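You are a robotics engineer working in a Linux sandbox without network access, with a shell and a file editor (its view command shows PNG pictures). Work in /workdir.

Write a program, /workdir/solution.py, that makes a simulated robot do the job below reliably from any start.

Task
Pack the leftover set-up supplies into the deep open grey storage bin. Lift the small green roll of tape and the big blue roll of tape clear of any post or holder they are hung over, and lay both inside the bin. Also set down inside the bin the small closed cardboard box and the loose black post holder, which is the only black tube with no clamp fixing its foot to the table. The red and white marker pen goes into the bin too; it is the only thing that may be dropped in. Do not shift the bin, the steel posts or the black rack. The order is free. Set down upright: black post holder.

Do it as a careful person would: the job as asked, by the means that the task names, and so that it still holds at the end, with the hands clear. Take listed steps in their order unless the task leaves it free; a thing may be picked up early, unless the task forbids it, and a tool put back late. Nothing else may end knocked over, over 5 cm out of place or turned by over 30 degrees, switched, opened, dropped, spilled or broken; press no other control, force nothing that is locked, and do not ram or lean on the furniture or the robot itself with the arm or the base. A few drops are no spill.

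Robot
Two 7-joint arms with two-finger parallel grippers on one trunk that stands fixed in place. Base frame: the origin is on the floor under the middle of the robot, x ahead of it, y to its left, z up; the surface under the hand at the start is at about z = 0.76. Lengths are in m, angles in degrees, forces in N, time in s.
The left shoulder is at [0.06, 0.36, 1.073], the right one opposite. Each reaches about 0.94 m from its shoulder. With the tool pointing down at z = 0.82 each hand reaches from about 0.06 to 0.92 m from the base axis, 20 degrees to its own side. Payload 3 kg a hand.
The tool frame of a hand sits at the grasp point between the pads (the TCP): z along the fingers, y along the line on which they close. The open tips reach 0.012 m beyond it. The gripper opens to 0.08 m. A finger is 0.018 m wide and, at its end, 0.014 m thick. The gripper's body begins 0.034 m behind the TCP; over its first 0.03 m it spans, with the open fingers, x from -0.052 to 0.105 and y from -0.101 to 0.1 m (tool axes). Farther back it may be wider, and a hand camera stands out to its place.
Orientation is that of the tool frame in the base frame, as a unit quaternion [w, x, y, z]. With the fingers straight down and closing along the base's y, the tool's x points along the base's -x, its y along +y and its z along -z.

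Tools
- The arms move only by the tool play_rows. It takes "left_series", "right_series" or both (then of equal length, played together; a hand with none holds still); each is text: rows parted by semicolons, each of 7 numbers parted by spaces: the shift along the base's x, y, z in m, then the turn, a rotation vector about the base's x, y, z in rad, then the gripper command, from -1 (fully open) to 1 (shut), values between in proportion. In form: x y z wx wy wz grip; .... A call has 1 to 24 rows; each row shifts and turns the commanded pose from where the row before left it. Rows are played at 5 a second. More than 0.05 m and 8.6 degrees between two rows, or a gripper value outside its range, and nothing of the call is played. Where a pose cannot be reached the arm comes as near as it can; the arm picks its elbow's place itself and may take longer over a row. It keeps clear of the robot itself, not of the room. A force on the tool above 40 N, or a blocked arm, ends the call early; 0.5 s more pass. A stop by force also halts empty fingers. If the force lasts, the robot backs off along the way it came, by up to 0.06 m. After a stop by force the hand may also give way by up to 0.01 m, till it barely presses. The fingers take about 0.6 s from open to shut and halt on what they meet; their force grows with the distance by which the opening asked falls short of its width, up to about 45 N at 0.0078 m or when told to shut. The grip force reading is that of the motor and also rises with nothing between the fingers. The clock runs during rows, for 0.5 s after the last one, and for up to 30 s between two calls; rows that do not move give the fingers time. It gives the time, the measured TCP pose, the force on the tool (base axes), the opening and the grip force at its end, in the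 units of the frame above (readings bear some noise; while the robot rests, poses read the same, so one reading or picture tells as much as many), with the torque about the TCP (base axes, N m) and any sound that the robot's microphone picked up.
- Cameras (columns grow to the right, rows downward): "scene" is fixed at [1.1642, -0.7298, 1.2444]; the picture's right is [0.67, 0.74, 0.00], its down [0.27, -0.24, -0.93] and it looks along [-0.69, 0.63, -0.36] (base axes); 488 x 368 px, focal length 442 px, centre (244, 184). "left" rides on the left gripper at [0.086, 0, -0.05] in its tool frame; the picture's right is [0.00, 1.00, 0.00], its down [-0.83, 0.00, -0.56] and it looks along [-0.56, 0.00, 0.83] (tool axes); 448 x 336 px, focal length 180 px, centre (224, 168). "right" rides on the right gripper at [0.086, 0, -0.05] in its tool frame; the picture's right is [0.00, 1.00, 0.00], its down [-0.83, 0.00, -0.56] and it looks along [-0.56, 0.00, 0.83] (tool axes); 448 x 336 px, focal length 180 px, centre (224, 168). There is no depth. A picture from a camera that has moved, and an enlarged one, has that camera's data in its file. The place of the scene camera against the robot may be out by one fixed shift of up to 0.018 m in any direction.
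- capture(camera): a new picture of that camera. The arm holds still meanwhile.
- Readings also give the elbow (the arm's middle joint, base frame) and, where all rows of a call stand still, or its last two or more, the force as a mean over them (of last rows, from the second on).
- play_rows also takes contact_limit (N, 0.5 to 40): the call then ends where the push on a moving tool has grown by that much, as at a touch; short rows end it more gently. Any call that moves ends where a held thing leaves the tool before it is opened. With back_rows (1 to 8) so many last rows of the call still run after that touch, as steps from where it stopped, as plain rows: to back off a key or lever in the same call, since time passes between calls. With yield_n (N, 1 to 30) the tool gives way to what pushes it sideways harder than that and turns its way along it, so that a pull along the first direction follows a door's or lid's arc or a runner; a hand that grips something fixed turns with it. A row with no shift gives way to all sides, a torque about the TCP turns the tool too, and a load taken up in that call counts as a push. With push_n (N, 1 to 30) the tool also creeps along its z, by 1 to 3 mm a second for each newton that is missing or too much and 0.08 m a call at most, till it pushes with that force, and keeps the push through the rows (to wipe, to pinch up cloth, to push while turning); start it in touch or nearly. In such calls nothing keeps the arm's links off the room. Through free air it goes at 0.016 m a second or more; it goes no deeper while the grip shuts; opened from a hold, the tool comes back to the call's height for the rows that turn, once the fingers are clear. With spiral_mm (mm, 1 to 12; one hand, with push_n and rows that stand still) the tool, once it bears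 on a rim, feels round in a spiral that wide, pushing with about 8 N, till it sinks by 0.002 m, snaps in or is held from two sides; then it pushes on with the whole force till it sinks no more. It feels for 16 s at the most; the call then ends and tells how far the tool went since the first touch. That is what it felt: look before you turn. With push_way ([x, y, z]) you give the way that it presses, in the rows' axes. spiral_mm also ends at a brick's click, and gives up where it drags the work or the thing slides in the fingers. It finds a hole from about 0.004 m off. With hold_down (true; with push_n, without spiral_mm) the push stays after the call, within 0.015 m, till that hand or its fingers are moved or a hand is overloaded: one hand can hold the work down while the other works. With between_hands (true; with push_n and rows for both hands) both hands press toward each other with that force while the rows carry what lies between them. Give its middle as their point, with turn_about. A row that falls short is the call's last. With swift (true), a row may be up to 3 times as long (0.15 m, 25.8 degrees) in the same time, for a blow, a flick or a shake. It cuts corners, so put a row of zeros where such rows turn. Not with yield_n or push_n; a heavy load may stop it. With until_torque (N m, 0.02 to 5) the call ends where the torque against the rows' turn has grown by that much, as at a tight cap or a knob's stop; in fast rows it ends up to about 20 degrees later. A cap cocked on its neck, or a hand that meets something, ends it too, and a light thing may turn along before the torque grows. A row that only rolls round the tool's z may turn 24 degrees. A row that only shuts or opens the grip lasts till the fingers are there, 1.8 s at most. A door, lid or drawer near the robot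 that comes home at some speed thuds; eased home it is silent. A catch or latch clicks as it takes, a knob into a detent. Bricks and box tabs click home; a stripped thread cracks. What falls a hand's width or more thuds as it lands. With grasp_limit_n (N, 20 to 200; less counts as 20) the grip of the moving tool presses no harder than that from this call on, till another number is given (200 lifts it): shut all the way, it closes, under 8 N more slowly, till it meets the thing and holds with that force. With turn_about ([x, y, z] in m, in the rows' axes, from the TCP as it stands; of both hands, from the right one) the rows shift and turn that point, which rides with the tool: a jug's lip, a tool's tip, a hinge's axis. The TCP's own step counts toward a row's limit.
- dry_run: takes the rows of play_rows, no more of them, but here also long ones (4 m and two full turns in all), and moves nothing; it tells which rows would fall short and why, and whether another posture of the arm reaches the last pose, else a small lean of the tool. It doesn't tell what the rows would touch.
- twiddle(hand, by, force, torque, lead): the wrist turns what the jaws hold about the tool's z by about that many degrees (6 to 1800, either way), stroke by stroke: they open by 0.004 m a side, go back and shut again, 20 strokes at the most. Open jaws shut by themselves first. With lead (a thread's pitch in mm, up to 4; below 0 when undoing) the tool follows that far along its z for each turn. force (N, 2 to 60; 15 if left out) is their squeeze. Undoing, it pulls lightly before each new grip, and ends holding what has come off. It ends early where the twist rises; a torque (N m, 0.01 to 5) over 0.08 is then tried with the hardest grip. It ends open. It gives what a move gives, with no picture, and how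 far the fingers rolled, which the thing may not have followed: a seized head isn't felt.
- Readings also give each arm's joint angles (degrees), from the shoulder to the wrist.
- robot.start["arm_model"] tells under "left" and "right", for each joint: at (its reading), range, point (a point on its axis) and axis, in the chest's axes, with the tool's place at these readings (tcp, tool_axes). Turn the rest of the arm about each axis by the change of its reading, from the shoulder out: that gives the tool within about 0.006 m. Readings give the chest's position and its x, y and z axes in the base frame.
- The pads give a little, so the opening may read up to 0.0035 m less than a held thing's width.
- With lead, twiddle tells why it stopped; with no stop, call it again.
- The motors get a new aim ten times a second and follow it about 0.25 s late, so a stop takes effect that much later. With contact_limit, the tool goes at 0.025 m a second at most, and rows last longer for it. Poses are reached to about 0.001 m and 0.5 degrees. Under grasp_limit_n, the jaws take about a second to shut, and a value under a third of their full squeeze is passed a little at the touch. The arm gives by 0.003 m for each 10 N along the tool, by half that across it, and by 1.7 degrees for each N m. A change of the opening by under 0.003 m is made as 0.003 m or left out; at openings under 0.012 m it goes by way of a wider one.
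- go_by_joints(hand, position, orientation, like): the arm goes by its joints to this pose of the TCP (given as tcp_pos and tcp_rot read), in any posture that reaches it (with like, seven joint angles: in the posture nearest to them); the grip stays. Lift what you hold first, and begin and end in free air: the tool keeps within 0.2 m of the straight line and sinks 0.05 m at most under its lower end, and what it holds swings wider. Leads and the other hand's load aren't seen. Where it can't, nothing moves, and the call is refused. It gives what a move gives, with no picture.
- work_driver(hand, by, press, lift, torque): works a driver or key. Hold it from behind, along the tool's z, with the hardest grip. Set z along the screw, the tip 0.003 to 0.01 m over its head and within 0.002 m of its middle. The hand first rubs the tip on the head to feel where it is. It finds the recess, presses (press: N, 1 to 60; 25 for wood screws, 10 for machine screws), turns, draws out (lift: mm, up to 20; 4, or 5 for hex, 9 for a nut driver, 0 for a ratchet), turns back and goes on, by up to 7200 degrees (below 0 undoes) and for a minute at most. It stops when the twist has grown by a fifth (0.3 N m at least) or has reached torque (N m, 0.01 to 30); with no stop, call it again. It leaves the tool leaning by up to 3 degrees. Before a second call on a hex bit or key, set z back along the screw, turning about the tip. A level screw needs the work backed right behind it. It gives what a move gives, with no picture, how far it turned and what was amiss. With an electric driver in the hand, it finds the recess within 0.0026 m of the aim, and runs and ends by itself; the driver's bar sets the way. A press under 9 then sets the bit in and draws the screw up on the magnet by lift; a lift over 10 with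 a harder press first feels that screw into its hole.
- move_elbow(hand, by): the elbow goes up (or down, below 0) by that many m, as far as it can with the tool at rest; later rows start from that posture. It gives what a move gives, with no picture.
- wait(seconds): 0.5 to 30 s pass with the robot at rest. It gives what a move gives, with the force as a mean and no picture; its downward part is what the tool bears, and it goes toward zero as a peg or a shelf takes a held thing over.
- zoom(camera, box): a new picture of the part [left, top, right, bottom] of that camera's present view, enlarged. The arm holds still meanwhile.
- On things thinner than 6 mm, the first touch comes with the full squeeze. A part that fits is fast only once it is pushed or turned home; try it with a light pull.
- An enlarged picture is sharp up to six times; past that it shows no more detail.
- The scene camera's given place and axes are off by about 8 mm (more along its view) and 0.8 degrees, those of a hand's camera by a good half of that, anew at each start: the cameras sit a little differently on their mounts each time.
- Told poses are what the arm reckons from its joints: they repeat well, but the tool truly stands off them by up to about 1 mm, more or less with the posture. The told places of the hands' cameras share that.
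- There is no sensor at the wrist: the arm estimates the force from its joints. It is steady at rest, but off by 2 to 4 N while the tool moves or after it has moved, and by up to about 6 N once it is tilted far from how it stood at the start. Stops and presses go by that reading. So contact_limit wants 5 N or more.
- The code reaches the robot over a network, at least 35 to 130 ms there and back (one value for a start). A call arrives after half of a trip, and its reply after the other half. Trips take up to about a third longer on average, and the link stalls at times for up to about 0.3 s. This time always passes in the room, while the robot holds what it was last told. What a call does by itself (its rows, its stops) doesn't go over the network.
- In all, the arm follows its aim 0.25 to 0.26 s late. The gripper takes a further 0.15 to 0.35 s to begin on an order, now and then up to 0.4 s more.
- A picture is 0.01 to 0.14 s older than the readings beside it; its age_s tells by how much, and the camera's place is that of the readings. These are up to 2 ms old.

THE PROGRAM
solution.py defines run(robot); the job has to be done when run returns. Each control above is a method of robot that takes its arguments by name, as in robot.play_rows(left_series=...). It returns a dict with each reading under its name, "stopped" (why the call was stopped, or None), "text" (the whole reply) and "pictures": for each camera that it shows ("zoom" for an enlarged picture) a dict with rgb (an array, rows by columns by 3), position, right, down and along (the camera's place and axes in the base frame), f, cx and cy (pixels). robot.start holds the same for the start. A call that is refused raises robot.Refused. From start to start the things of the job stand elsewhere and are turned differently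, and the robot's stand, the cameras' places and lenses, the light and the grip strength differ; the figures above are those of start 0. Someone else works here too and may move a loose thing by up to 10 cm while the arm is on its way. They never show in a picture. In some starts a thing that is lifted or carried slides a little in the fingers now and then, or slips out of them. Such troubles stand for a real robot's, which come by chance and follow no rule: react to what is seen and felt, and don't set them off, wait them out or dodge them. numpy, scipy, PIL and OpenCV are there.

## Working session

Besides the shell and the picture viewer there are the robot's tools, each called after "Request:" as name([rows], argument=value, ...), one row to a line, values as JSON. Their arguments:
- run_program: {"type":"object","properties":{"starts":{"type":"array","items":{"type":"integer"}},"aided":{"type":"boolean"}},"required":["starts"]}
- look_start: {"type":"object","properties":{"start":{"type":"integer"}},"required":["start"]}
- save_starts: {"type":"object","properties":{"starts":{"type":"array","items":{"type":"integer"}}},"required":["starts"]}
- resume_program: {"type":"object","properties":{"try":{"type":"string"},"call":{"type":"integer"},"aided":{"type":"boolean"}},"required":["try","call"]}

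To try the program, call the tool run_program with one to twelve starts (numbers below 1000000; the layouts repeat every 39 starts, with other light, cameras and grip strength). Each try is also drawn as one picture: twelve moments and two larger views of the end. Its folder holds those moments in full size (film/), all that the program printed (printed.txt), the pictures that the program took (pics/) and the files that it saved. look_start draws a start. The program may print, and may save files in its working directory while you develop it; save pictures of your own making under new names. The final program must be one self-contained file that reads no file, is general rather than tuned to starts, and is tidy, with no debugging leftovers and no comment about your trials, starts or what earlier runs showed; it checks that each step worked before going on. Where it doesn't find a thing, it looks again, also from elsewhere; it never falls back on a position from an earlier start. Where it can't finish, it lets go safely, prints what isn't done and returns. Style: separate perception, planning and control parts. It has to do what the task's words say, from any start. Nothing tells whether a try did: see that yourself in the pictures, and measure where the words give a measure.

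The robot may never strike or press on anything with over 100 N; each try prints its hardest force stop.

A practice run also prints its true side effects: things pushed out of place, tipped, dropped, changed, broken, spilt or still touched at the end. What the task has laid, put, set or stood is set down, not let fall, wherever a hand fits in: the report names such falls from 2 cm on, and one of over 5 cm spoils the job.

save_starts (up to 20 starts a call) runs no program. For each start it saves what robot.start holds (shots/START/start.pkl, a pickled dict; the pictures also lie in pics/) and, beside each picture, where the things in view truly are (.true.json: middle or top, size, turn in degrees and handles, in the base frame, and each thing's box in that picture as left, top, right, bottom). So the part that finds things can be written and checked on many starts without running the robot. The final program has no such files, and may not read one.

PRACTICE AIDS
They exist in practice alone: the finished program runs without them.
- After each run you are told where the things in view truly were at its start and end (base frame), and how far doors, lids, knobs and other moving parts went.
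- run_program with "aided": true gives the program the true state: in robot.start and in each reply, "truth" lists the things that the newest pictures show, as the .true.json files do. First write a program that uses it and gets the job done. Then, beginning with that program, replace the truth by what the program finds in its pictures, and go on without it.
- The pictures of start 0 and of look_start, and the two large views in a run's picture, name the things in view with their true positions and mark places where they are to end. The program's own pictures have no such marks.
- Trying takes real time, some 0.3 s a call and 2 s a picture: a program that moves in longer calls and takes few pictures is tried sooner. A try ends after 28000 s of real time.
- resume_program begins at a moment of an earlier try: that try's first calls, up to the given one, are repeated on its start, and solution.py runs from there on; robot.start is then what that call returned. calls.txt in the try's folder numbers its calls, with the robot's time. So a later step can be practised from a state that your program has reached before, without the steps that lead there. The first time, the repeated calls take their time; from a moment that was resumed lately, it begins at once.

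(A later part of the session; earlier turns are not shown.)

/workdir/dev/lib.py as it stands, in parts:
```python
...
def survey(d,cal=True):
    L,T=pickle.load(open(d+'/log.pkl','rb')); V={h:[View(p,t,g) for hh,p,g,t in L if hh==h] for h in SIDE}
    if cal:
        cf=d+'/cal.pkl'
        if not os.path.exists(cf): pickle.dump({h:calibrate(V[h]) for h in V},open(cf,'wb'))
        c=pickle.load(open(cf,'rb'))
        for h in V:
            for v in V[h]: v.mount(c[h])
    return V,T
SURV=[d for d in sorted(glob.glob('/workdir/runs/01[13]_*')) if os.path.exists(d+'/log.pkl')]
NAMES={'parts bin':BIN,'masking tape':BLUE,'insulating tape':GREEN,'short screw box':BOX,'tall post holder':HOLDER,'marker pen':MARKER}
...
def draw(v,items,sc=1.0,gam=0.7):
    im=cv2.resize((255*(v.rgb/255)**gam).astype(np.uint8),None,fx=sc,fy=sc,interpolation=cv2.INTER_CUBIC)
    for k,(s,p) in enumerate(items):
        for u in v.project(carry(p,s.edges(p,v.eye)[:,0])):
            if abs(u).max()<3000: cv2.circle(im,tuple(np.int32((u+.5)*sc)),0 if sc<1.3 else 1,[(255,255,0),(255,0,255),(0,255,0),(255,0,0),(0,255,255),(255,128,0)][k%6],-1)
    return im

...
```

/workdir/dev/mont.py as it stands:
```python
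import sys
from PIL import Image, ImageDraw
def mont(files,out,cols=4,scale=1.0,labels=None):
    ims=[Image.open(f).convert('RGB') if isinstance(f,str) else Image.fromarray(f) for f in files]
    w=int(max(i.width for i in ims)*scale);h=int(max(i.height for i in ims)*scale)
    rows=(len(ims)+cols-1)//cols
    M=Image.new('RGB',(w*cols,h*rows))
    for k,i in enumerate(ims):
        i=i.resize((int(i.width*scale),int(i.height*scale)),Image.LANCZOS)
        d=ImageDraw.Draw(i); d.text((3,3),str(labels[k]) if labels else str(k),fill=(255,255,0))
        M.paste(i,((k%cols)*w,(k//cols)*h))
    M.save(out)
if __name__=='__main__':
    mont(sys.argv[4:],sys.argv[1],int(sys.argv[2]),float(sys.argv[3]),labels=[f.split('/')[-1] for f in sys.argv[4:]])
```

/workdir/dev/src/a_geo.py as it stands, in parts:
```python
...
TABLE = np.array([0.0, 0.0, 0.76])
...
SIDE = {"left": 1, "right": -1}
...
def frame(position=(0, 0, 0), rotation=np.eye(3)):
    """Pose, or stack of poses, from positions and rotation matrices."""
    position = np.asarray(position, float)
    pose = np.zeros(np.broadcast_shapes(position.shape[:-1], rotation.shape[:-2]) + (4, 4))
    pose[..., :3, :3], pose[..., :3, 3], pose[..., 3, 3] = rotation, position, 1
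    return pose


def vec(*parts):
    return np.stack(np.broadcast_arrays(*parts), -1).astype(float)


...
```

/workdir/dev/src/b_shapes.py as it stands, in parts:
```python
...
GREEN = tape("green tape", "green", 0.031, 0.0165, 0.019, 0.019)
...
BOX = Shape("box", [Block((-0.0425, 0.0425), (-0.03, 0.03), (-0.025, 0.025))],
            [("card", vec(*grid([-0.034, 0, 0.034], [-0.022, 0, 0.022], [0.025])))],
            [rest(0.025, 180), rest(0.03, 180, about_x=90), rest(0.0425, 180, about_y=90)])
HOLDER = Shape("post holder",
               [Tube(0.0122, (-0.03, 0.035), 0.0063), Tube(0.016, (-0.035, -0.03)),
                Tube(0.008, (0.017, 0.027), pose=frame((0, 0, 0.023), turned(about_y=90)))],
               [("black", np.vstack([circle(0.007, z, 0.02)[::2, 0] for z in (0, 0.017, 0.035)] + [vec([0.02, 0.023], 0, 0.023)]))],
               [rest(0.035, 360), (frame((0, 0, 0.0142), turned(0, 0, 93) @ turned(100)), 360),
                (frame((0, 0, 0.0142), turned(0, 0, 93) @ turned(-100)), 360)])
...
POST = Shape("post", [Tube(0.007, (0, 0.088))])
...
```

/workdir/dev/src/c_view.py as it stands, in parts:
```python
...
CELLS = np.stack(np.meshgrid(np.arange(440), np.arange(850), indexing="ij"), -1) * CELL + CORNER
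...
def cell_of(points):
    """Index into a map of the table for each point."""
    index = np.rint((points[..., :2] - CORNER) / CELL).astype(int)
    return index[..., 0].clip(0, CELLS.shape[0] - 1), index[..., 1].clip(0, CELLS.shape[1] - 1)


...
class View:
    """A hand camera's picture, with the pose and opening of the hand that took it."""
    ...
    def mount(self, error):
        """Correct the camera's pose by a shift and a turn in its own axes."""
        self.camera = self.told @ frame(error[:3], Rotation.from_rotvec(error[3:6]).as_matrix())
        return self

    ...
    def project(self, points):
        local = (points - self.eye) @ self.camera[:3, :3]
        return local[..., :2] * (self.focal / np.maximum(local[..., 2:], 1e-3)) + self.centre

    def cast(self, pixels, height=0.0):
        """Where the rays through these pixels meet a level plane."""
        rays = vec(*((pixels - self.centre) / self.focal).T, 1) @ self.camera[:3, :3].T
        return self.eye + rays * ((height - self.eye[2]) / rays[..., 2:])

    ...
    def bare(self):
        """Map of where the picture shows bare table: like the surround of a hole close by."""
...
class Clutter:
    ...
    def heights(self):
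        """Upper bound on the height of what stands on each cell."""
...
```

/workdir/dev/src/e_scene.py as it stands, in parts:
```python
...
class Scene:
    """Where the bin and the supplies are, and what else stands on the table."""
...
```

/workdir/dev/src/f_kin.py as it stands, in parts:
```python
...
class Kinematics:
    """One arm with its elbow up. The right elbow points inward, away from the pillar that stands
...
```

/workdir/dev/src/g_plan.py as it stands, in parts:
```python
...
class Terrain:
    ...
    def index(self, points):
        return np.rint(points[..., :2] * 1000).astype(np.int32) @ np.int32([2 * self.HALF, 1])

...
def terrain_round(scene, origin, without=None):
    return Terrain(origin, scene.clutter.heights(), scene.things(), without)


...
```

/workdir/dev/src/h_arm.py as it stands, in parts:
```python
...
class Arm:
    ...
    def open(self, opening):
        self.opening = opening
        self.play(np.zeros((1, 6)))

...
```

```bash
cd /workdir; cat runs/014_start10/log.txt | cut -c1-190; grep -A30 'PICK marker' runs/014_start16/log.txt | cut -c1-190
```

```text
[ 27  35s  12c]    search bin 1.37 [0.578, -0.106, 0.0] err [0.1, 0.7, 0.5] yaw -0.1 tilt 0/0
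[ 27  35s  21c]    search green tape 1.00 [0.76, 0.386, 0.024] err [0.0, 0.6, 0.0]  tilt 20/21
[ 27  35s  25c]    search post holder 1.12 [0.61, 0.201, 0.035] err [0.5, -0.3, 0.0] yaw -9.5 tilt 0/0
[ 27  35s  26c]    search blue tape 1.28 [0.62, 0.183, 0.012] err [0.2, 0.1, 0.5]  tilt 0/0
[ 27  35s  26c]    search box 1.17 [0.634, -0.309, 0.025] err [0.2, 0.2, 0.0] yaw 0.2 tilt 0/0
[ 27  35s  30c]    search marker pen 1.15 [0.584, 0.494, 0.009] err [-0.2, 1.8, -0.2] yaw 0.3 tilt 0/0
[ 27  35s  31c] survey bin err [0.1, 0.7, 0.5] yaw -0.1 tilt 0/0
[ 27  35s  31c] survey green tape err [0.0, 0.6, 0.0]  tilt 20/21
[ 27  35s  31c] survey post holder err [0.5, -0.3, 0.0] yaw -9.5 tilt 0/0
[ 27  35s  31c] survey blue tape err [0.2, 0.1, 0.5]  tilt 0/0
[ 27  35s  31c] survey box err [0.2, 0.2, 0.0] yaw 0.2 tilt 0/0
[ 27  35s  31c] survey marker pen err [-0.2, 1.8, -0.2] yaw 0.3 tilt 0/0
[ 36  76s  32c]    confirm bin [13, 14, 15] 1.33 err [0.4, -0.1, 0.5] yaw -0.2 tilt 0/0
[ 49  97s  33c]    confirm green tape [16, 17, 18] 1.12 err [0.5, 0.5, -0.2]  tilt 21/21
[ 49  97s  33c] PICK green tape None inf
[ 49  97s  33c] PRINT green tape no grip
[ 57 111s  35c]    confirm post holder [19, 20, 21] 1.01 err [0.9, -0.4, 0.0] yaw -11.2 tilt 0/0
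[ 57 111s  36c] PICK post holder left 1.3 [0.611, 0.201, 0.061] [-11.0, 20.0, 0.0]
[ 62 120s  36c]    confirm post holder [22] 1.09 err [0.7, -0.0, 0.0] yaw -6.9 tilt 0/0
[ 63 125s  36c]    feel True off [0.2, -0.8, 0.6] bin [0.12, 0.285, 0.061] [-28.0, 20.0, 0.0] F [-1.6, -2.9, 0.8] gap 0.044
[ 65 127s  36c]    shut 0.0258 42.9
[ 68 131s  37c]    in_hand post holder 23 1.08 moved [-1.6, 0.4, 0.4] [-1.0, 1.0, 2.0] gap 0.026 err [1.4, -0.8, -2.2] yaw -12.0 tilt 0/0
[ 72 137s  37c]    in_hand post holder 24 1.18 moved [-0.2, -0.6, 1.2] [0.0, -0.0, -1.0] gap 0.026 err [-2.0, 0.9, -2.5] yaw -10.7 tilt 0/1
[ 74 145s  37c]    feel True off [-0.5, 0.6, 1.0] bin [0.05, -0.071, 0.066] [176.0, 19.0, 0.0] F [-1.1, -1.5, 0.1] gap 0.026
[ 82 157s  39c]    settled post holder [25, 26] 1.0200582300479115 [0.05, -0.071, 0.039] err [1.7, -0.4, -0.4] yaw -12.7 tilt 3/0
[ 90 169s  39c]    confirm blue tape [27, 28, 29] 1.42 err [0.5, 0.0, 0.5]  tilt 0/0
[ 90 169s  45c] PICK blue tape left 1.7 [0.621, 0.23, 0.024] [-0.0, 14.0, 0.0]
[ 95 184s  45c]    confirm blue tape [30] 1.40 err [0.6, 0.2, 0.5]  tilt 0/0
[ 96 188s  45c]    feel True off [-0.3, 0.2, 0.8] bin [0.138, 0.311, 0.025] [-17.0, 14.0, 0.0] F [-2.0, -2.1, 0.0] gap 0.038
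[ 98 191s  45c]    shut 0.0186 43.2
[101 195s  46c]    in_hand blue tape 31 1.34 moved [0.6, 0.8, -0.2] [0.0, -0.0, -2.0] gap 0.0186 err [0.7, -0.3, 0.1]  tilt 0/0
[105 201s  47c]    in_hand blue tape 32 1.39 moved [1.6, 0.1, 0.1] [-0.0, 0.0, -0.0] gap 0.0186 err [1.2, 1.0, 0.7]  tilt 14/13
[107 208s  47c]    feel True off [0.3, -0.0, -0.8] bin [0.02, -0.016, 0.05] [-165.0, 6.0, 11.0] F [-2.8, -1.4, 1.0] gap 0.0186
[115 222s  48c]    settled blue tape [33, 34] 1.3891802614483975 [0.009, 0.024, 0.017] err [0.5, 0.8, 0.8]  tilt 0/0
[128 241s  49c]    confirm box [35, 36, 37] 1.24 err [-0.1, 0.1, 0.0] yaw -0.4 tilt 0/0
[128 241s  54c] PICK box right 4.2 [0.634, -0.309, 0.044] [110.0, 4.0, 0.0]
[132 250s  54c]    confirm box [38] 1.04 err [-0.2, 0.4, 0.0] yaw -0.4 tilt 0/0
[133 254s  54c]    feel True off [-0.0, 0.5, 1.6] bin [-0.005, -0.209, 0.044] [93.0, 4.0, 0.0] F [0.7, 0.5, 0.7] gap 0.08
[135 259s  54c]    shut 0.0003 0.1
[136 260s  54c] PRINT box: the fingers did not close on it
[145 273s  55c]    confirm box [39, 40, 41] 0.06 err [84.9, 28.3, 0.0] yaw -2.5 tilt 0/0
[145 273s  57c]    search box 1.18 [0.548, -0.338, 0.025] err [0.0, 0.3, 0.0] yaw 0.5 tilt 0/0
[145 273s  62c] PICK box right 16.8 [0.548, -0.338, 0.044] [112.0, 14.0, 0.0]
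[151 290s  62c]    confirm box [42] 0.96 err [0.2, -0.4, 0.0] yaw -0.2 tilt 0/0
[152 294s  62c]    feel True off [0.1, 0.6, 0.1] bin [-0.096, -0.212, 0.044] [95.0, 14.0, 0.0] F [0.8, 1.1, 0.8] gap 0.08
[154 297s  62c]    shut 0.059 23.7
[157 301s  62c]    in_hand box 43 0.93 moved [-2.6, 0.2, 5.8] [-0.0, -1.0, -0.0] gap 0.059 err [-0.5, 1.5, -6.3] yaw 0.6 tilt 1/0
[161 306s  63c]    in_hand box 44 1.03 moved [1.1, -1.0, -1.8] [0.0, -0.0, 1.0] gap 0.059 err [1.7, -0.3, -4.6] yaw -0.8 tilt 2/3
[165 310s  63c]    in_hand box 45 0.97 moved [-0.8, 0.6, 0.5] [-2.0, -0.0, -1.0] gap 0.059 err [2.1, -0.1, -5.0] yaw 0.3 tilt 2/4
[166 315s  63c]    feel True off [0.4, 0.0, 0.1] bin [-0.023, -0.067, 0.088] [-0.0, 17.0, -2.0] F [0.4, 0.2, -0.2] gap 0.059
[173 324s  64c]    settled box [46, 47] 1.0406513722500499 [-0.025, -0.068, 0.027] err [0.3, -0.9, -2.0] yaw 0.9 tilt 1/0
[186 344s  65c]    confirm marker pen [48, 49, 50] 1.16 err [0.2, 1.5, -0.2] yaw 0.3 tilt 0/0
[186 344s  66c] PICK marker pen left 2.9 [0.584, 0.494, 0.014] [8.0, -0.0, 0.0]
[191 353s  66c]    confirm marker pen [51] 1.09 err [0.3, 2.3, -0.2] yaw 0.3 tilt 0/0
[192 358s  66c]    feel True off [-0.3, 1.2, 0.1] bin [0.18, 0.574, 0.014] [-9.0, -0.0, 0.0] F [-2.3, -3.3, 0.5] gap 0.0366
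[194 360s  66c]    shut 0.0157 43.2
[197 364s  67c]    in_hand marker pen 52 1.11 moved [0.3, 0.9, -0.9] [-2.0, 0.0, 1.0] gap 0.0157 err [-0.2, 2.1, 1.1] yaw 0.1 tilt 0/0
[202 371s  67c]    in_hand marker pen 53 0.89 moved [1.9, 0.1, 1.3] [1.0, 1.0, -0.0] gap 0.0157 err [2.0, 1.5, -0.4] yaw 0.2 tilt 1/0
[206 377s  68c]    in_hand marker pen 54 0.92 moved [-0.6, 0.3, -0.1] [-1.0, 0.0, -0.0] gap 0.0157 err [1.9, 1.6, -0.7] yaw -0.3 tilt 0/1
[207 380s  68c]    feel True off [0.2, 0.4, 0.1] bin [-0.0, 0.036, 0.094] [-85.0, -1.0, 0.0] F [-2.9, -3.3, 0.1] gap 0.0157
[215 393s  69c]    settled marker pen [55, 56] 1.0662014460745133 [0.001, 0.041, 0.038] err [1.2, 1.0, 0.3] yaw 0.4 tilt 0/0
[218 400s  69c] PRINT Not done: green tape
[218 400s  69c] end
[180 307s  55c] PICK marker pen left 3.9 [0.592, 0.393, 0.014] [-3.0, 0.0, 0.0]
[185 317s  55c]    confirm marker pen [49] 1.10 err [2.1, -2.2, -0.2] yaw -0.2 tilt 0/0
[186 321s  55c]    feel True off [-0.6, -0.1, 0.8] bin [0.416, -0.095, 0.014] [-107.0, 0.0, 0.0] F [0.5, -0.1, 1.5] gap 0.0367
[188 323s  55c]    shut 0.0 31.1
[189 324s  55c] PRINT marker pen: the fingers did not close on it
[199 339s  56c]    confirm marker pen [50, 51, 52] 0.24 err [7.9, 86.5, -0.2] yaw -16.6 tilt 0/179
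[199 339s  57c]    search marker pen 1.16 [0.587, 0.312, 0.009] err [2.0, 0.8, -0.2] yaw 0.7 tilt 0/179
[199 339s  58c] PICK marker pen left 3.9 [0.587, 0.312, 0.014] [-165.0, -0.0, 0.0]
[203 346s  58c]    confirm marker pen [53] 1.15 err [0.5, 0.4, -0.2] yaw 0.5 tilt 0/179
[204 350s  58c]    feel True off [0.8, 1.0, 0.3] bin [0.339, -0.071, 0.014] [91.0, -0.0, -0.0] F [0.3, -0.8, 0.2] gap 0.037
[206 352s  58c]    shut 0.0155 40.4
[209 356s  59c]    in_hand marker pen 54 1.09 moved [-1.1, 0.7, 0.2] [-2.0, 1.0, 0.0] gap 0.0155 err [0.7, 1.1, -0.5] yaw -0.3 tilt 1/179
[214 366s  59c]    in_hand marker pen 55 1.06 moved [-1.0, -1.7, 0.1] [-3.0, 0.0, -0.0] gap 0.0155 err [2.3, -1.4, 0.5] yaw 0.5 tilt 0/178
[215 370s  59c]    feel True off [1.2, -0.6, -0.1] bin [0.021, 0.038, 0.094] [-75.0, -1.0, -0.0] F [-0.5, -0.7, 0.4] gap 0.0155
[223 381s  60c]    settled marker pen [56, 57] 1.1504652399302997 [0.019, 0.033, 0.038] err [1.8, -3.0, 1.1] yaw 0.3 tilt 1/179
[226 388s  60c] PRINT Not done: green tape
[226 388s  60c] end
```

```bash
cd /workdir/dev; cat >> lib.py <<'E'
SH={s.name:s for s in (*NAMES.values(),POST)}
class Run:
    def __init__(s,d):
        d=d if d.startswith('/') else glob.glob('/workdir/runs/'+d)[-1]
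        s.d=d; s.L=pickle.load(open(d+'/log.pkl','rb')); s.ev=s.L['events']; s.K={h:Kinematics(s.L['start'],h) for h in SIDE}
    def view(s,n):
        v=s.L['views'][n]; t=v['told']
        V=View(dict(rgb=v['rgb'],position=t[:3,3]+TABLE,right=t[:3,0],down=t[:3,1],along=t[:3,2],f=v['f'],cx=v['c'][0]+.5,cy=v['c'][1]+.5),v['tool'],v['gap']).mount(s.L['mount'][v['hand']]); V.n=n; V.truth=v['truth']; return V
    def events(s,kind,shape=None): return [e for e in s.ev if e['kind']==kind and shape in(None,SH[e['shape']])]
    def scene(s,e):
        S=Scene(); S.poses={SH[k]:p for k,p in e['poses'].items()}
        c=[x for x in s.ev[:[id(x) for x in s.ev].index(id(e))+1] if 'clutter' in x]
        S.clutter.known=c[-1]['clutter'].astype(np.float32) if c else np.zeros(CELLS.shape[:2],np.float32); return S
def crop(v,items,c,half,sc=3):
    im=draw(v,items,sc); x,y=np.int32((v.project(c[None])[0]+.5)*sc); h=int(half*sc); im=np.pad(im,((h,h),(h,h),(0,0))); x,y=np.clip(x,0,im.shape[1]-2*h),np.clip(y,0,im.shape[0]-2*h); return im[y:y+2*h,x:x+2*h]
E
cat > r1.py <<'E'
from lib import *
ims=[]
for d in ('014_start10','014_start16'):
    R=Run(d); e=R.events('pick',GREEN)[0]; S=R.scene(e); p=S.poses[GREEN]
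    T=terrain_round(S,frame(p[:3,3]*(1,1,0))); H=T.heights[300:600,300:600]
    im=cv2.applyColorMap(np.uint8(np.clip(H/0.2,0,1)*255),cv2.COLORMAP_TURBO)[...,::-1].copy(); im[H==0]=0; ims.append(cv2.resize(im[::-1,::-1],(336,336)))
    for n in R.events('confirm',GREEN)[0]['views']:
        v=R.view(n); im=draw(v,[]); rows,cols=np.indices(im.shape[:2]); b=v.bare[cell_of(v.cast(vec(cols.ravel(),rows.ravel())))].reshape(rows.shape); im[b,1]=im[b,1]*0.6; ims.append(im[:,56:392])
R=Run('014_start10')
for e in R.events('in_hand',BOX)[:2]+R.events('in_hand',HOLDER)[:1]:
    v=R.view(e['views'][0]); s=SH[e['shape']]; p=v.tool@e['found']; ims.append(cv2.resize(crop(v,[(s,p)],p[:3,3],110 if s is BOX else 60),(336,336),interpolation=cv2.INTER_AREA))
e=R.events('confirm',HOLDER)[1]; v=R.view(e['views'][0]); ims.append(cv2.resize(crop(v,[(HOLDER,e['found'])],e['found'][:3,3],40,5),(336,336)))
mont(ims,'v/a.png',4,1.1)
E
python r1.py
```

```text
(no output)
```

View /workdir/dev/v/a.png

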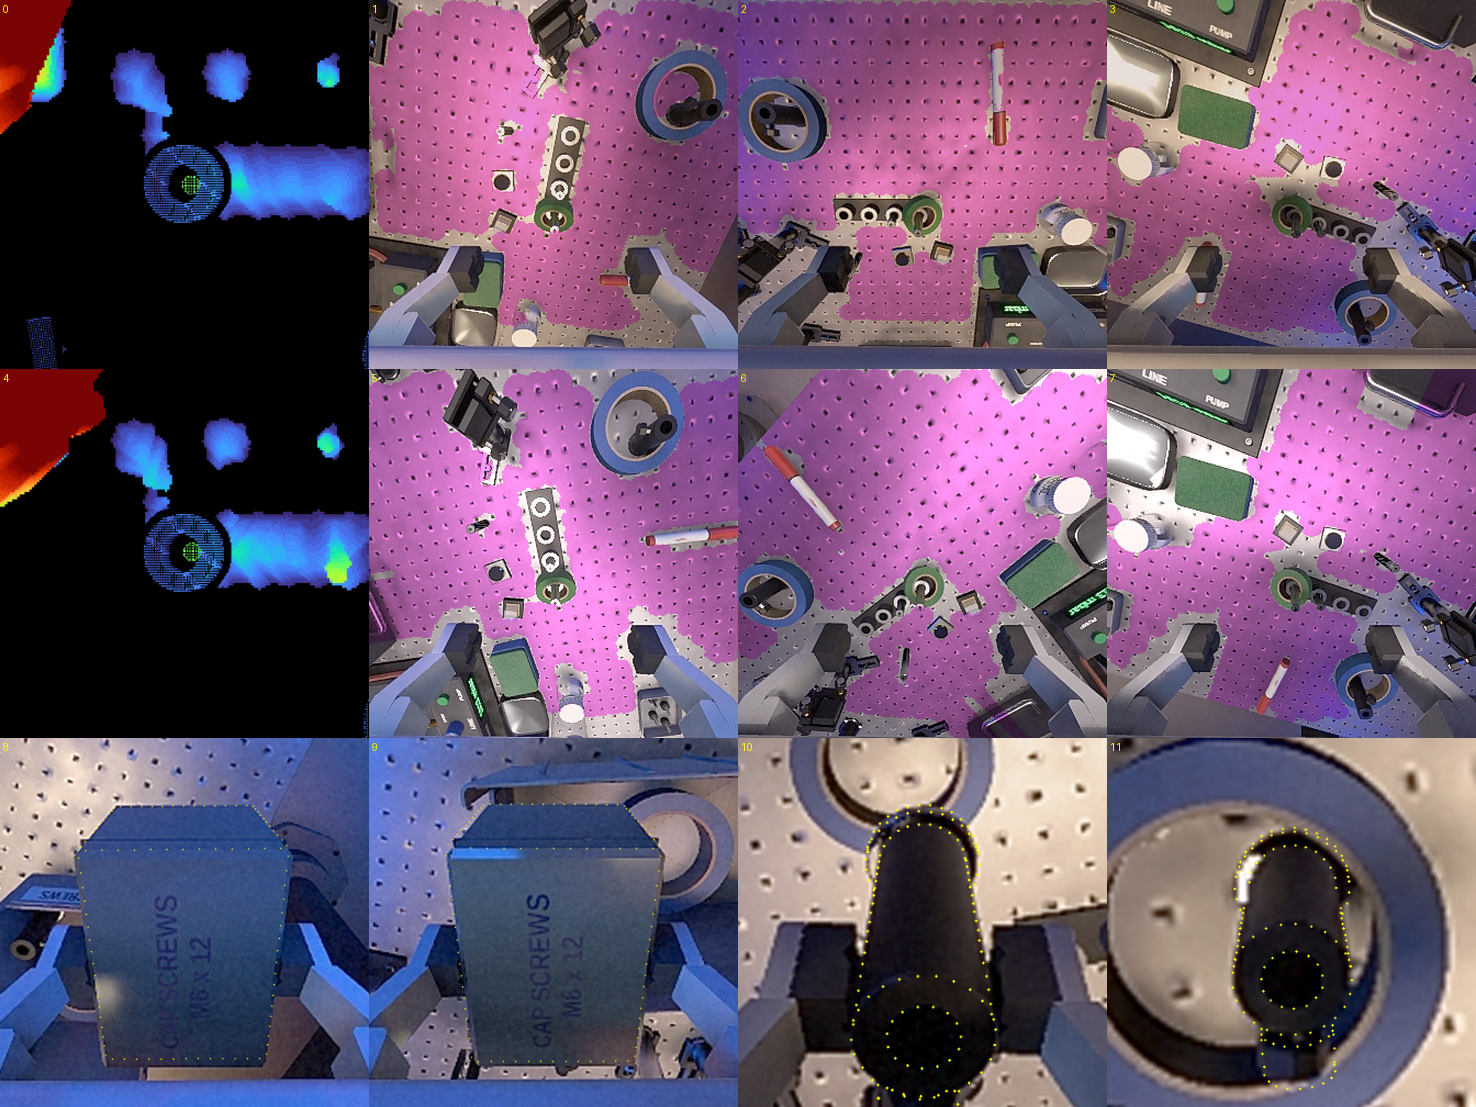

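```bash
cd /workdir/dev && ls -la . src && wc -l src/* && cat build.sh && cat src/a_geo.py src/b_shapes.py
```

```text
.:
total 140
drwxr-xr-x 4 agent agent 4096 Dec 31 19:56 .
drwxr-xr-x 8 agent agent 4096 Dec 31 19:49 ..
-rw-r--r-- 1 agent agent 1995 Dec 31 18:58 arm0.py
-rw-r--r-- 1 agent agent 2366 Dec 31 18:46 base.py
-rwxr-xr-x 1 agent agent  222 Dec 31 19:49 build.sh
-rw-r--r-- 1 agent agent 3125 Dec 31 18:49 cal0.py
-rw-r--r-- 1 agent agent 1462 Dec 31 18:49 cal1.py
-rw-r--r-- 1 agent agent  292 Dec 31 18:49 cal10.pkl
-rw-r--r-- 1 agent agent  849 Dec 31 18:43 e1.py
-rw-r--r-- 1 agent agent 1683 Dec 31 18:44 e2.py
-rw-r--r-- 1 agent agent 1223 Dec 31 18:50 e3.py
-rw-r--r-- 1 agent agent 2460 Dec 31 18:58 e4.py
-rw-r--r-- 1 agent agent  724 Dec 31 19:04 e5.py
-rw-r--r-- 1 agent agent 1129 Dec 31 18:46 g1.py
-rw-r--r-- 1 agent agent 1453 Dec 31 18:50 g2.py
-rw-r--r-- 1 agent agent  881 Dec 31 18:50 g3.py
-rw-r--r-- 1 agent agent 2792 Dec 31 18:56 geo.py
-rw-r--r-- 1 agent agent  585 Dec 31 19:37 k1.py
-rw-r--r-- 1 agent agent 1048 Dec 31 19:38 k2.py
-rw-r--r-- 1 agent agent  960 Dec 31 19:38 k3.py
-rw-r--r-- 1 agent agent  567 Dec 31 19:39 k4.py
-rw-r--r-- 1 agent agent  947 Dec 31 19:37 l1.py
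-rw-r--r-- 1 agent agent 3375 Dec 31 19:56 lib.py
-rw-r--r-- 1 agent agent  755 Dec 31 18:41 mont.py
-rw-r--r-- 1 agent agent 1181 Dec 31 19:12 p1.py
-rw-r--r-- 1 agent agent  727 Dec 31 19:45 q1.py
-rw-r--r-- 1 agent agent 1311 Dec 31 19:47 q2.py
-rw-r--r-- 1 agent agent 1059 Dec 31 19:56 r1.py
drwxr-xr-x 2 agent agent 4096 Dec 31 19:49 src
-rw-r--r-- 1 agent agent  697 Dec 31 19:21 t1.py
-rw-r--r-- 1 agent agent  668 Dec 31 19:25 t2.py
-rw-r--r-- 1 agent agent  487 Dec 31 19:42 t3.py
-rw-r--r-- 1 agent agent  563 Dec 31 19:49 t4.py
-rw-r--r-- 1 agent agent  738 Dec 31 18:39 tab.py
drwxr-xr-x 2 agent agent 4096 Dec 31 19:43 v

src:
total 104
drwxr-xr-x 2 agent agent  4096 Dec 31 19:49 .
drwxr-xr-x 4 agent agent  4096 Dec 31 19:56 ..
-rw-r--r-- 1 agent agent  3116 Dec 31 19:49 a_geo.py
-rw-r--r-- 1 agent agent 10366 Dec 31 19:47 b_shapes.py
-rw-r--r-- 1 agent agent 10107 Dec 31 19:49 c_view.py
-rw-r--r-- 1 agent agent 10906 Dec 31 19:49 d_find.py
-rw-r--r-- 1 agent agent  4671 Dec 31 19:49 e_scene.py
-rw-r--r-- 1 agent agent  6364 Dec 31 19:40 f_kin.py
-rw-r--r-- 1 agent agent 13101 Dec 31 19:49 g_plan.py
-rw-r--r-- 1 agent agent  3591 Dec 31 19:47 h_arm.py
-rw-r--r-- 1 agent agent  5637 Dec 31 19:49 i_job.py
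-rw-r--r-- 1 agent agent   996 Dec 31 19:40 s_survey.py
-rw-r--r-- 1 agent agent  4394 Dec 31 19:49 z_dev.py
  103 src/a_geo.py
  204 src/b_shapes.py
  220 src/c_view.py
  191 src/d_find.py
   97 src/e_scene.py
  109 src/f_kin.py
  253 src/g_plan.py
   84 src/h_arm.py
  134 src/i_job.py
   17 src/s_survey.py
   60 src/z_dev.py
 1472 total
#!/bin/sh
# build.sh [dev]
cd /workdir/dev
if [ "$1" = dev ]; then cat src/[a-i]_*.py src/z_dev.py > ../solution.py; else cat src/[a-i]_*.py > ../solution.py; fi
python -m py_compile ../solution.py && wc -l ../solution.py
"""Packs two rolls of tape, a post holder, a box and a marker pen into a storage bin.

Parts: geometry and models, perception, planning, control.
Poses are 4x4 matrices in the base frame, with heights counted from the table top.
Lengths are in metres and angles in degrees.
"""
from dataclasses import dataclass, field
from functools import cache, cached_property

import cv2
import numpy as np
from scipy import ndimage
from scipy.optimize import least_squares
from scipy.spatial.transform import Rotation

TABLE = np.array([0.0, 0.0, 0.76])
UP = np.array([0.0, 0.0, 1.0])
SIDE = {"left": 1, "right": -1}


# ======================================================================================
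# Geometry
# ======================================================================================

def frame(position=(0, 0, 0), rotation=np.eye(3)):
    """Pose, or stack of poses, from positions and rotation matrices."""
    position = np.asarray(position, float)
    pose = np.zeros(np.broadcast_shapes(position.shape[:-1], rotation.shape[:-2]) + (4, 4))
    pose[..., :3, :3], pose[..., :3, 3], pose[..., 3, 3] = rotation, position, 1
    return pose


def vec(*parts):
    return np.stack(np.broadcast_arrays(*parts), -1).astype(float)


def grid(*axes):
    """Every combination of the given values, one flat array for each axis."""
    return [a.ravel() for a in np.meshgrid(*axes, indexing="ij")]


def turned(yaw=0, about_x=0, about_y=0):
    return Rotation.from_euler("ZXY", vec(yaw, about_x, about_y), degrees=True).as_matrix()


def aim(yaw, tilt=0, roll=0):
    """Tool rotation: fingers down, tilt raising the camera, roll raising the +y finger."""
    return turned(yaw, roll, np.add(tilt, 180))


def angles_of(pose):
    """Yaw, tilt and roll of a tool pose, as aim() takes them."""
    yaw, roll, tilt = Rotation.from_matrix(pose[..., :3, :3]).as_euler("ZXY", degrees=True).T
    return vec(yaw, wrap(tilt - 180), roll)


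def carry(pose, points):
    """Points given in a pose's own axes, in the axes that the pose is given in."""
    return points @ np.swapaxes(pose[..., :3, :3], -1, -2) + pose[..., None, :3, 3]


def shifted(pose, by):
    return frame(pose[..., :3, 3] + by, pose[..., :3, :3])


def at_height(pose, height):
    return shifted(pose, UP * (height - pose[..., 2:3, 3]))


def nudged(pose, twist):
    """A pose shifted by the first three numbers and turned about its origin by a rotation vector."""
    return frame(pose[:3, 3] + twist[..., :3], Rotation.from_rotvec(twist[..., 3:]).as_matrix() @ pose[:3, :3])


def inverse(pose):
    return np.linalg.inv(pose)


def wrap(value, period=360):
    return (value + period / 2) % period - period / 2


def norm(vectors):
    return np.linalg.norm(vectors, axis=-1)


def dot(first, second):
    return np.sum(first * second, -1)


def unit(vectors):
    return vectors / (norm(vectors)[..., None] + 1e-12)


def slant(axis):
    """Angle between an axis and the vertical."""
    return np.degrees(np.arccos(np.clip(np.abs(axis[..., 2]), 0, 1)))


def heading(axis):
    return np.degrees(np.arctan2(axis[..., 1], axis[..., 0]))


# ======================================================================================
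# Models of the things
# ======================================================================================

def polyline(*corners, step=0.005):
    """Points along straight edges, each as position and direction."""
    corners = np.array(corners, float)
    pieces = []
    for first, last in zip(corners, corners[1:]):
        count = int(norm(last - first) / step) + 1
        points = first + (np.arange(count)[:, None] + 0.5) / count * (last - first)
        pieces.append(np.stack([points, np.broadcast_to(unit(last - first), points.shape)], 1))
    return np.vstack(pieces)


def circle(radius, height, step=0.004):
    angle = np.linspace(0, 2 * np.pi, int(2 * np.pi * radius / step) + 6, endpoint=False)
    cosine, sine = np.cos(angle), np.sin(angle)
    return np.stack([vec(radius * cosine, radius * sine, height), vec(-sine, cosine, 0)], 1)


def move_edges(pose, edges):
    return np.stack([carry(pose, edges[:, 0]), edges[:, 1] @ pose[:3, :3].T], 1)


class Block:
    def __init__(self, x, y, z):
        self.low, self.high = np.array([x, y, z], float).T

    def contains(self, points, grow=0.0):
        return ((points >= self.low - grow) & (points <= self.high + grow)).all(-1)

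    def corners(self):
        return vec(*grid(*zip(self.low, self.high)))

    def edges(self, eye):
        corners = self.corners()
        return np.vstack([polyline(corners[i], corners[i | bit]) for i in range(8) for bit in (1, 2, 4) if not i & bit])


class Tube:
    """A rod or tube along the z axis of its pose; rings are further circles on its ends."""

    def __init__(self, radius, ends, bore=0.0, rings=(), pose=np.eye(4)):
        self.radius, self.ends, self.bore, self.pose = radius, ends, bore, pose
        self.radii = [r for r in (radius, bore, *rings) if r]

    def contains(self, points, grow=0.0):
        local = (points - self.pose[:3, 3]) @ self.pose[:3, :3]
        radial, along = norm(local[..., :2]), local[..., 2]
        solid = (radial <= self.radius + grow) & (along >= self.ends[0] - grow) & (along <= self.ends[1] + grow)
        return solid & (radial >= self.bore - grow) if self.bore else solid

    def corners(self):
        return carry(self.pose, np.vstack([circle(self.radius, end)[:, 0] for end in self.ends]))

    def edges(self, eye):
        eye = (eye - self.pose[:3, 3]) @ self.pose[:3, :3]
        edges = [circle(radius, end) for radius in self.radii for end in self.ends]
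        if norm(eye[:2]) > self.radius:
            grazing = np.arctan2(eye[1], eye[0]) + np.array([-1, 1]) * np.arccos(self.radius / norm(eye[:2]))
            edges += [polyline(*vec(self.radius * np.cos(a), self.radius * np.sin(a), self.ends), step=0.004)
                      for a in grazing]
        return move_edges(self.pose, np.vstack(edges))


@dataclass(eq=False)
class Shape:
    """A rigid thing. paint: points of it that show a colour; rests: its poses on a level top,
    each with the yaw after which it looks the same; lines: its edges, if not those of its parts."""
    name: str
    parts: list
    paint: list = field(default_factory=list)
    rests: list = field(default_factory=list)
    lines: np.ndarray = None

    def contains(self, points, grow=0.0):
        return np.any([part.contains(points, grow) for part in self.parts], 0)

    @cached_property
    def corners(self):
        return np.vstack([part.corners() for part in self.parts])

    @cached_property
    def skin(self):
        """Points about 2 mm apart all over the surface."""
        points = []
        for part in self.parts:
            low, high = part.corners().min(0), part.corners().max(0)
            box = vec(*grid(*[np.linspace(a, b, int((b - a) / 0.002) + 2) for a, b in zip(low, high)]))
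            points += [box[part.contains(box, 3e-4) & ~part.contains(box, -0.0015)], part.corners()]
        return np.vstack(points)

    @cached_property
    def probes(self):
        """Fewer points, dense only along the edges."""
        return np.vstack([self.skin[::11], self.corners, *[part.edges(UP)[:, 0] for part in self.parts]])

    def level(self, pose):
        """The smallest turn that brings the thing from this pose to the attitude in which it is packed."""
        axes = pose[:3, :3].T
        if self is MARKER:
            top = unit(UP - axes[2] * axes[2, 2])
        else:
            top = axes[np.argmax(np.abs(axes[:, 2]))] if self is BOX else axes[2]
            top = top if self is HOLDER or top[2] > 0 else -top
        return Rotation.from_rotvec(unit(np.cross(top, UP)) * np.arccos(min(top[2], 1))).as_matrix()

    def hides(self, points, eye):
        """Which of these points it covers from an eye, both given in its own axes."""
        steps = np.r_[np.arange(0.001, 0.04, 0.001), np.arange(0.04, 0.2, 0.002)]
        return self.contains(points[:, None] + unit(eye - points)[:, None] * steps[:, None], -2e-4).any(1)

    def edges(self, pose, eye):
        """The edges that show from an eye, in the thing's own axes."""
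        eye = (eye - pose[:3, 3]) @ pose[:3, :3]
        edges = np.vstack([part.edges(eye) for part in self.parts]) if self.lines is None else self.lines
        edges = edges[np.abs(dot(edges[:, 1], unit(eye - edges[:, 0]))) < 0.95]
        return edges[~self.hides(edges[:, 0], eye)]


def rest(height, period, about_x=0, about_y=0):
    return frame((0, 0, height), turned(0, about_x, about_y)), period


def tape(name, colour, radius, bore, core, width):
    face = circle((radius + core) / 2, 0, step=0.012)[:, 0]
    return Shape(name, [Tube(radius, (-width / 2, width / 2), bore, [core])],
                 [(colour, face + UP * width / 2)], [rest(width / 2, 0)])


def bin_shape():
    """The origin is under the middle; x runs across it, and y from the low front wall to the back."""
    half, long, high, sill = 0.075, 0.1175, 0.125, 0.069
    parts = [Block((-0.069, 0.069), (-0.11, 0.11), (0, BIN_FLOOR)),
             Block((-half, half), (0.112, long), (0, high)), Block((-half, half), (-long, -0.112), (0, sill))]
    lines = [polyline((-half, -long, high), (-half, long, high), (half, long, high), (half, -long, high)),
             polyline((-0.072, -0.112, high), (-0.072, 0.11, high)), polyline((0.072, -0.112, high), (0.072, 0.11, high)),
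             polyline((-0.062, -long, sill), (0.062, -long, sill))]
    for x, y, z in ((0.069, 0.11, BIN_FLOOR), (0.072, 0.1135, 0)):
        lines.append(polyline((-x, -y, z), (-x, y, z), (x, y, z), (x, -y, z), (-x, -y, z), step=0.01))
    for side in (-1, 1):
        parts += [Block(sorted((side * 0.0712, side * half)), (-long, long), (0.04, high)),
                  Block(sorted((side * 0.0695, side * 0.0725)), (-0.113, 0.113), (0, 0.04)),
                  Block(sorted((side * 0.063, side * half)), (-long, -0.112), (sill, high))]
        lines += [polyline((side * 0.072, end * 0.1135, 0), (side * half, end * long, high), step=0.01) for end in (-1, 1)]
    floor = vec(*grid([-0.055, 0, 0.055], np.linspace(-0.095, 0.095, 5), BIN_FLOOR))
    return Shape("bin", parts, [("solid", floor)], [rest(0, 360)], np.vstack(lines))


BIN_FLOOR = 0.004
BIN = bin_shape()
BLUE = tape("blue tape", "blue", 0.056, 0.038, 0.041, 0.025)
GREEN = tape("green tape", "green", 0.031, 0.0165, 0.019, 0.019)
GREEN.rests.append(rest(0.024, 360, about_x=20))
BOX = Shape("box", [Block((-0.0425, 0.0425), (-0.03, 0.03), (-0.025, 0.025))],
            [("card", vec(*grid([-0.034, 0, 0.034], [-0.022, 0, 0.022], [0.025])))],
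            [rest(0.025, 180), rest(0.03, 180, about_x=90), rest(0.0425, 180, about_y=90)])
HOLDER = Shape("post holder",
               [Tube(0.0122, (-0.03, 0.035), 0.0063), Tube(0.016, (-0.035, -0.03)),
                Tube(0.008, (0.017, 0.027), pose=frame((0, 0, 0.023), turned(about_y=90)))],
               [("black", np.vstack([circle(0.007, z, 0.02)[::2, 0] for z in (0, 0.017, 0.035)] + [vec([0.02, 0.023], 0, 0.023)]))],
               [rest(0.035, 360), (frame((0, 0, 0.0142), turned(0, 0, 93) @ turned(100)), 360),
                (frame((0, 0, 0.0142), turned(0, 0, 93) @ turned(-100)), 360)])
MARKER = Shape("marker pen",
               [Tube(0.0083, (-0.0675, -0.06)), Tube(0.0083, (-0.06, 0.02)), Tube(0.0088, (0.02, 0.0675))],
               [("red", vec(0, 0, np.r_[-0.064, np.linspace(0.028, 0.062, 5)])),
                ("white", vec(0, 0, np.linspace(-0.052, 0.012, 6)))],
               [rest(0.0088, 360, about_y=90)])


POST = Shape("post", [Tube(0.007, (0, 0.088))])


def prism(first, second):
    """Points on the solid between two sets of 2 x 2 corners: dense on its edges, sparse on its faces."""
    corners = np.array([first, second], float).reshape(2, 2, 2, 3)
    last = np.array([int(norm(np.diff(corners, axis=axis)).max() / 0.004) + 1 for axis in range(3)])
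    index = np.indices(last + 1).reshape(3, -1).T
    ends = (index == 0) | (index == last)
    keep = (ends.sum(1) >= 2) | (ends.any(1) & (ends | (index % 2 == 0) & (index.sum(1, keepdims=True) % 4 < 2)).all(1))
    return vec(*[ndimage.map_coordinates(corners[..., k], (index[keep] / last).T, order=1) for k in range(3)])


def slab(x, y, z):
    return vec(*grid(x, y, z))


@cache
def hand_points(gap):
    """Points on the hand in its tool axes: fingers, body, camera with its bracket, and wrist."""
    near, waist = gap / 2, slab([-0.024, 0.024], [-0.102, 0.102], -0.044)
    knuckle = slab([-0.0105, 0.0105], [near, near + 0.026], -0.024)
    finger = np.vstack([prism(slab([-0.009, 0.009], [near, near + 0.014], 0.012), knuckle), knuckle - 0.01 * UP])
    camera_x, camera_z = [0.097, 0.1105, 0.078, 0.091], [-0.0495, -0.0685, -0.063, -0.082]
    return np.vstack([
        finger, finger * (1, -1, 1),
        prism(slab([-0.021, 0.021], [-0.096, 0.096], -0.034), waist),
        prism(waist, slab([-0.033, 0.033], [-0.102, 0.102], -0.11)),
        prism(slab([-0.052, -0.03], [-0.017, 0.017], -0.046), slab([-0.052, -0.03], [-0.017, 0.017], -0.084)),
        prism(slab([-0.04, 0.04], [-0.09, 0], -0.1), slab([-0.04, 0.04], [-0.09, 0], -0.14))[::2],
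        prism(vec(camera_x, -0.013, camera_z), vec(camera_x, 0.013, camera_z)),
        *[np.linspace((0.03, y, -0.0895), (0.083, y, -0.068), 30) for y in (-0.005, 0.005)],
        *[circle(0.045, z, 0.007)[:, 0] for z in np.arange(-0.1, -0.22, -0.015)]])
```

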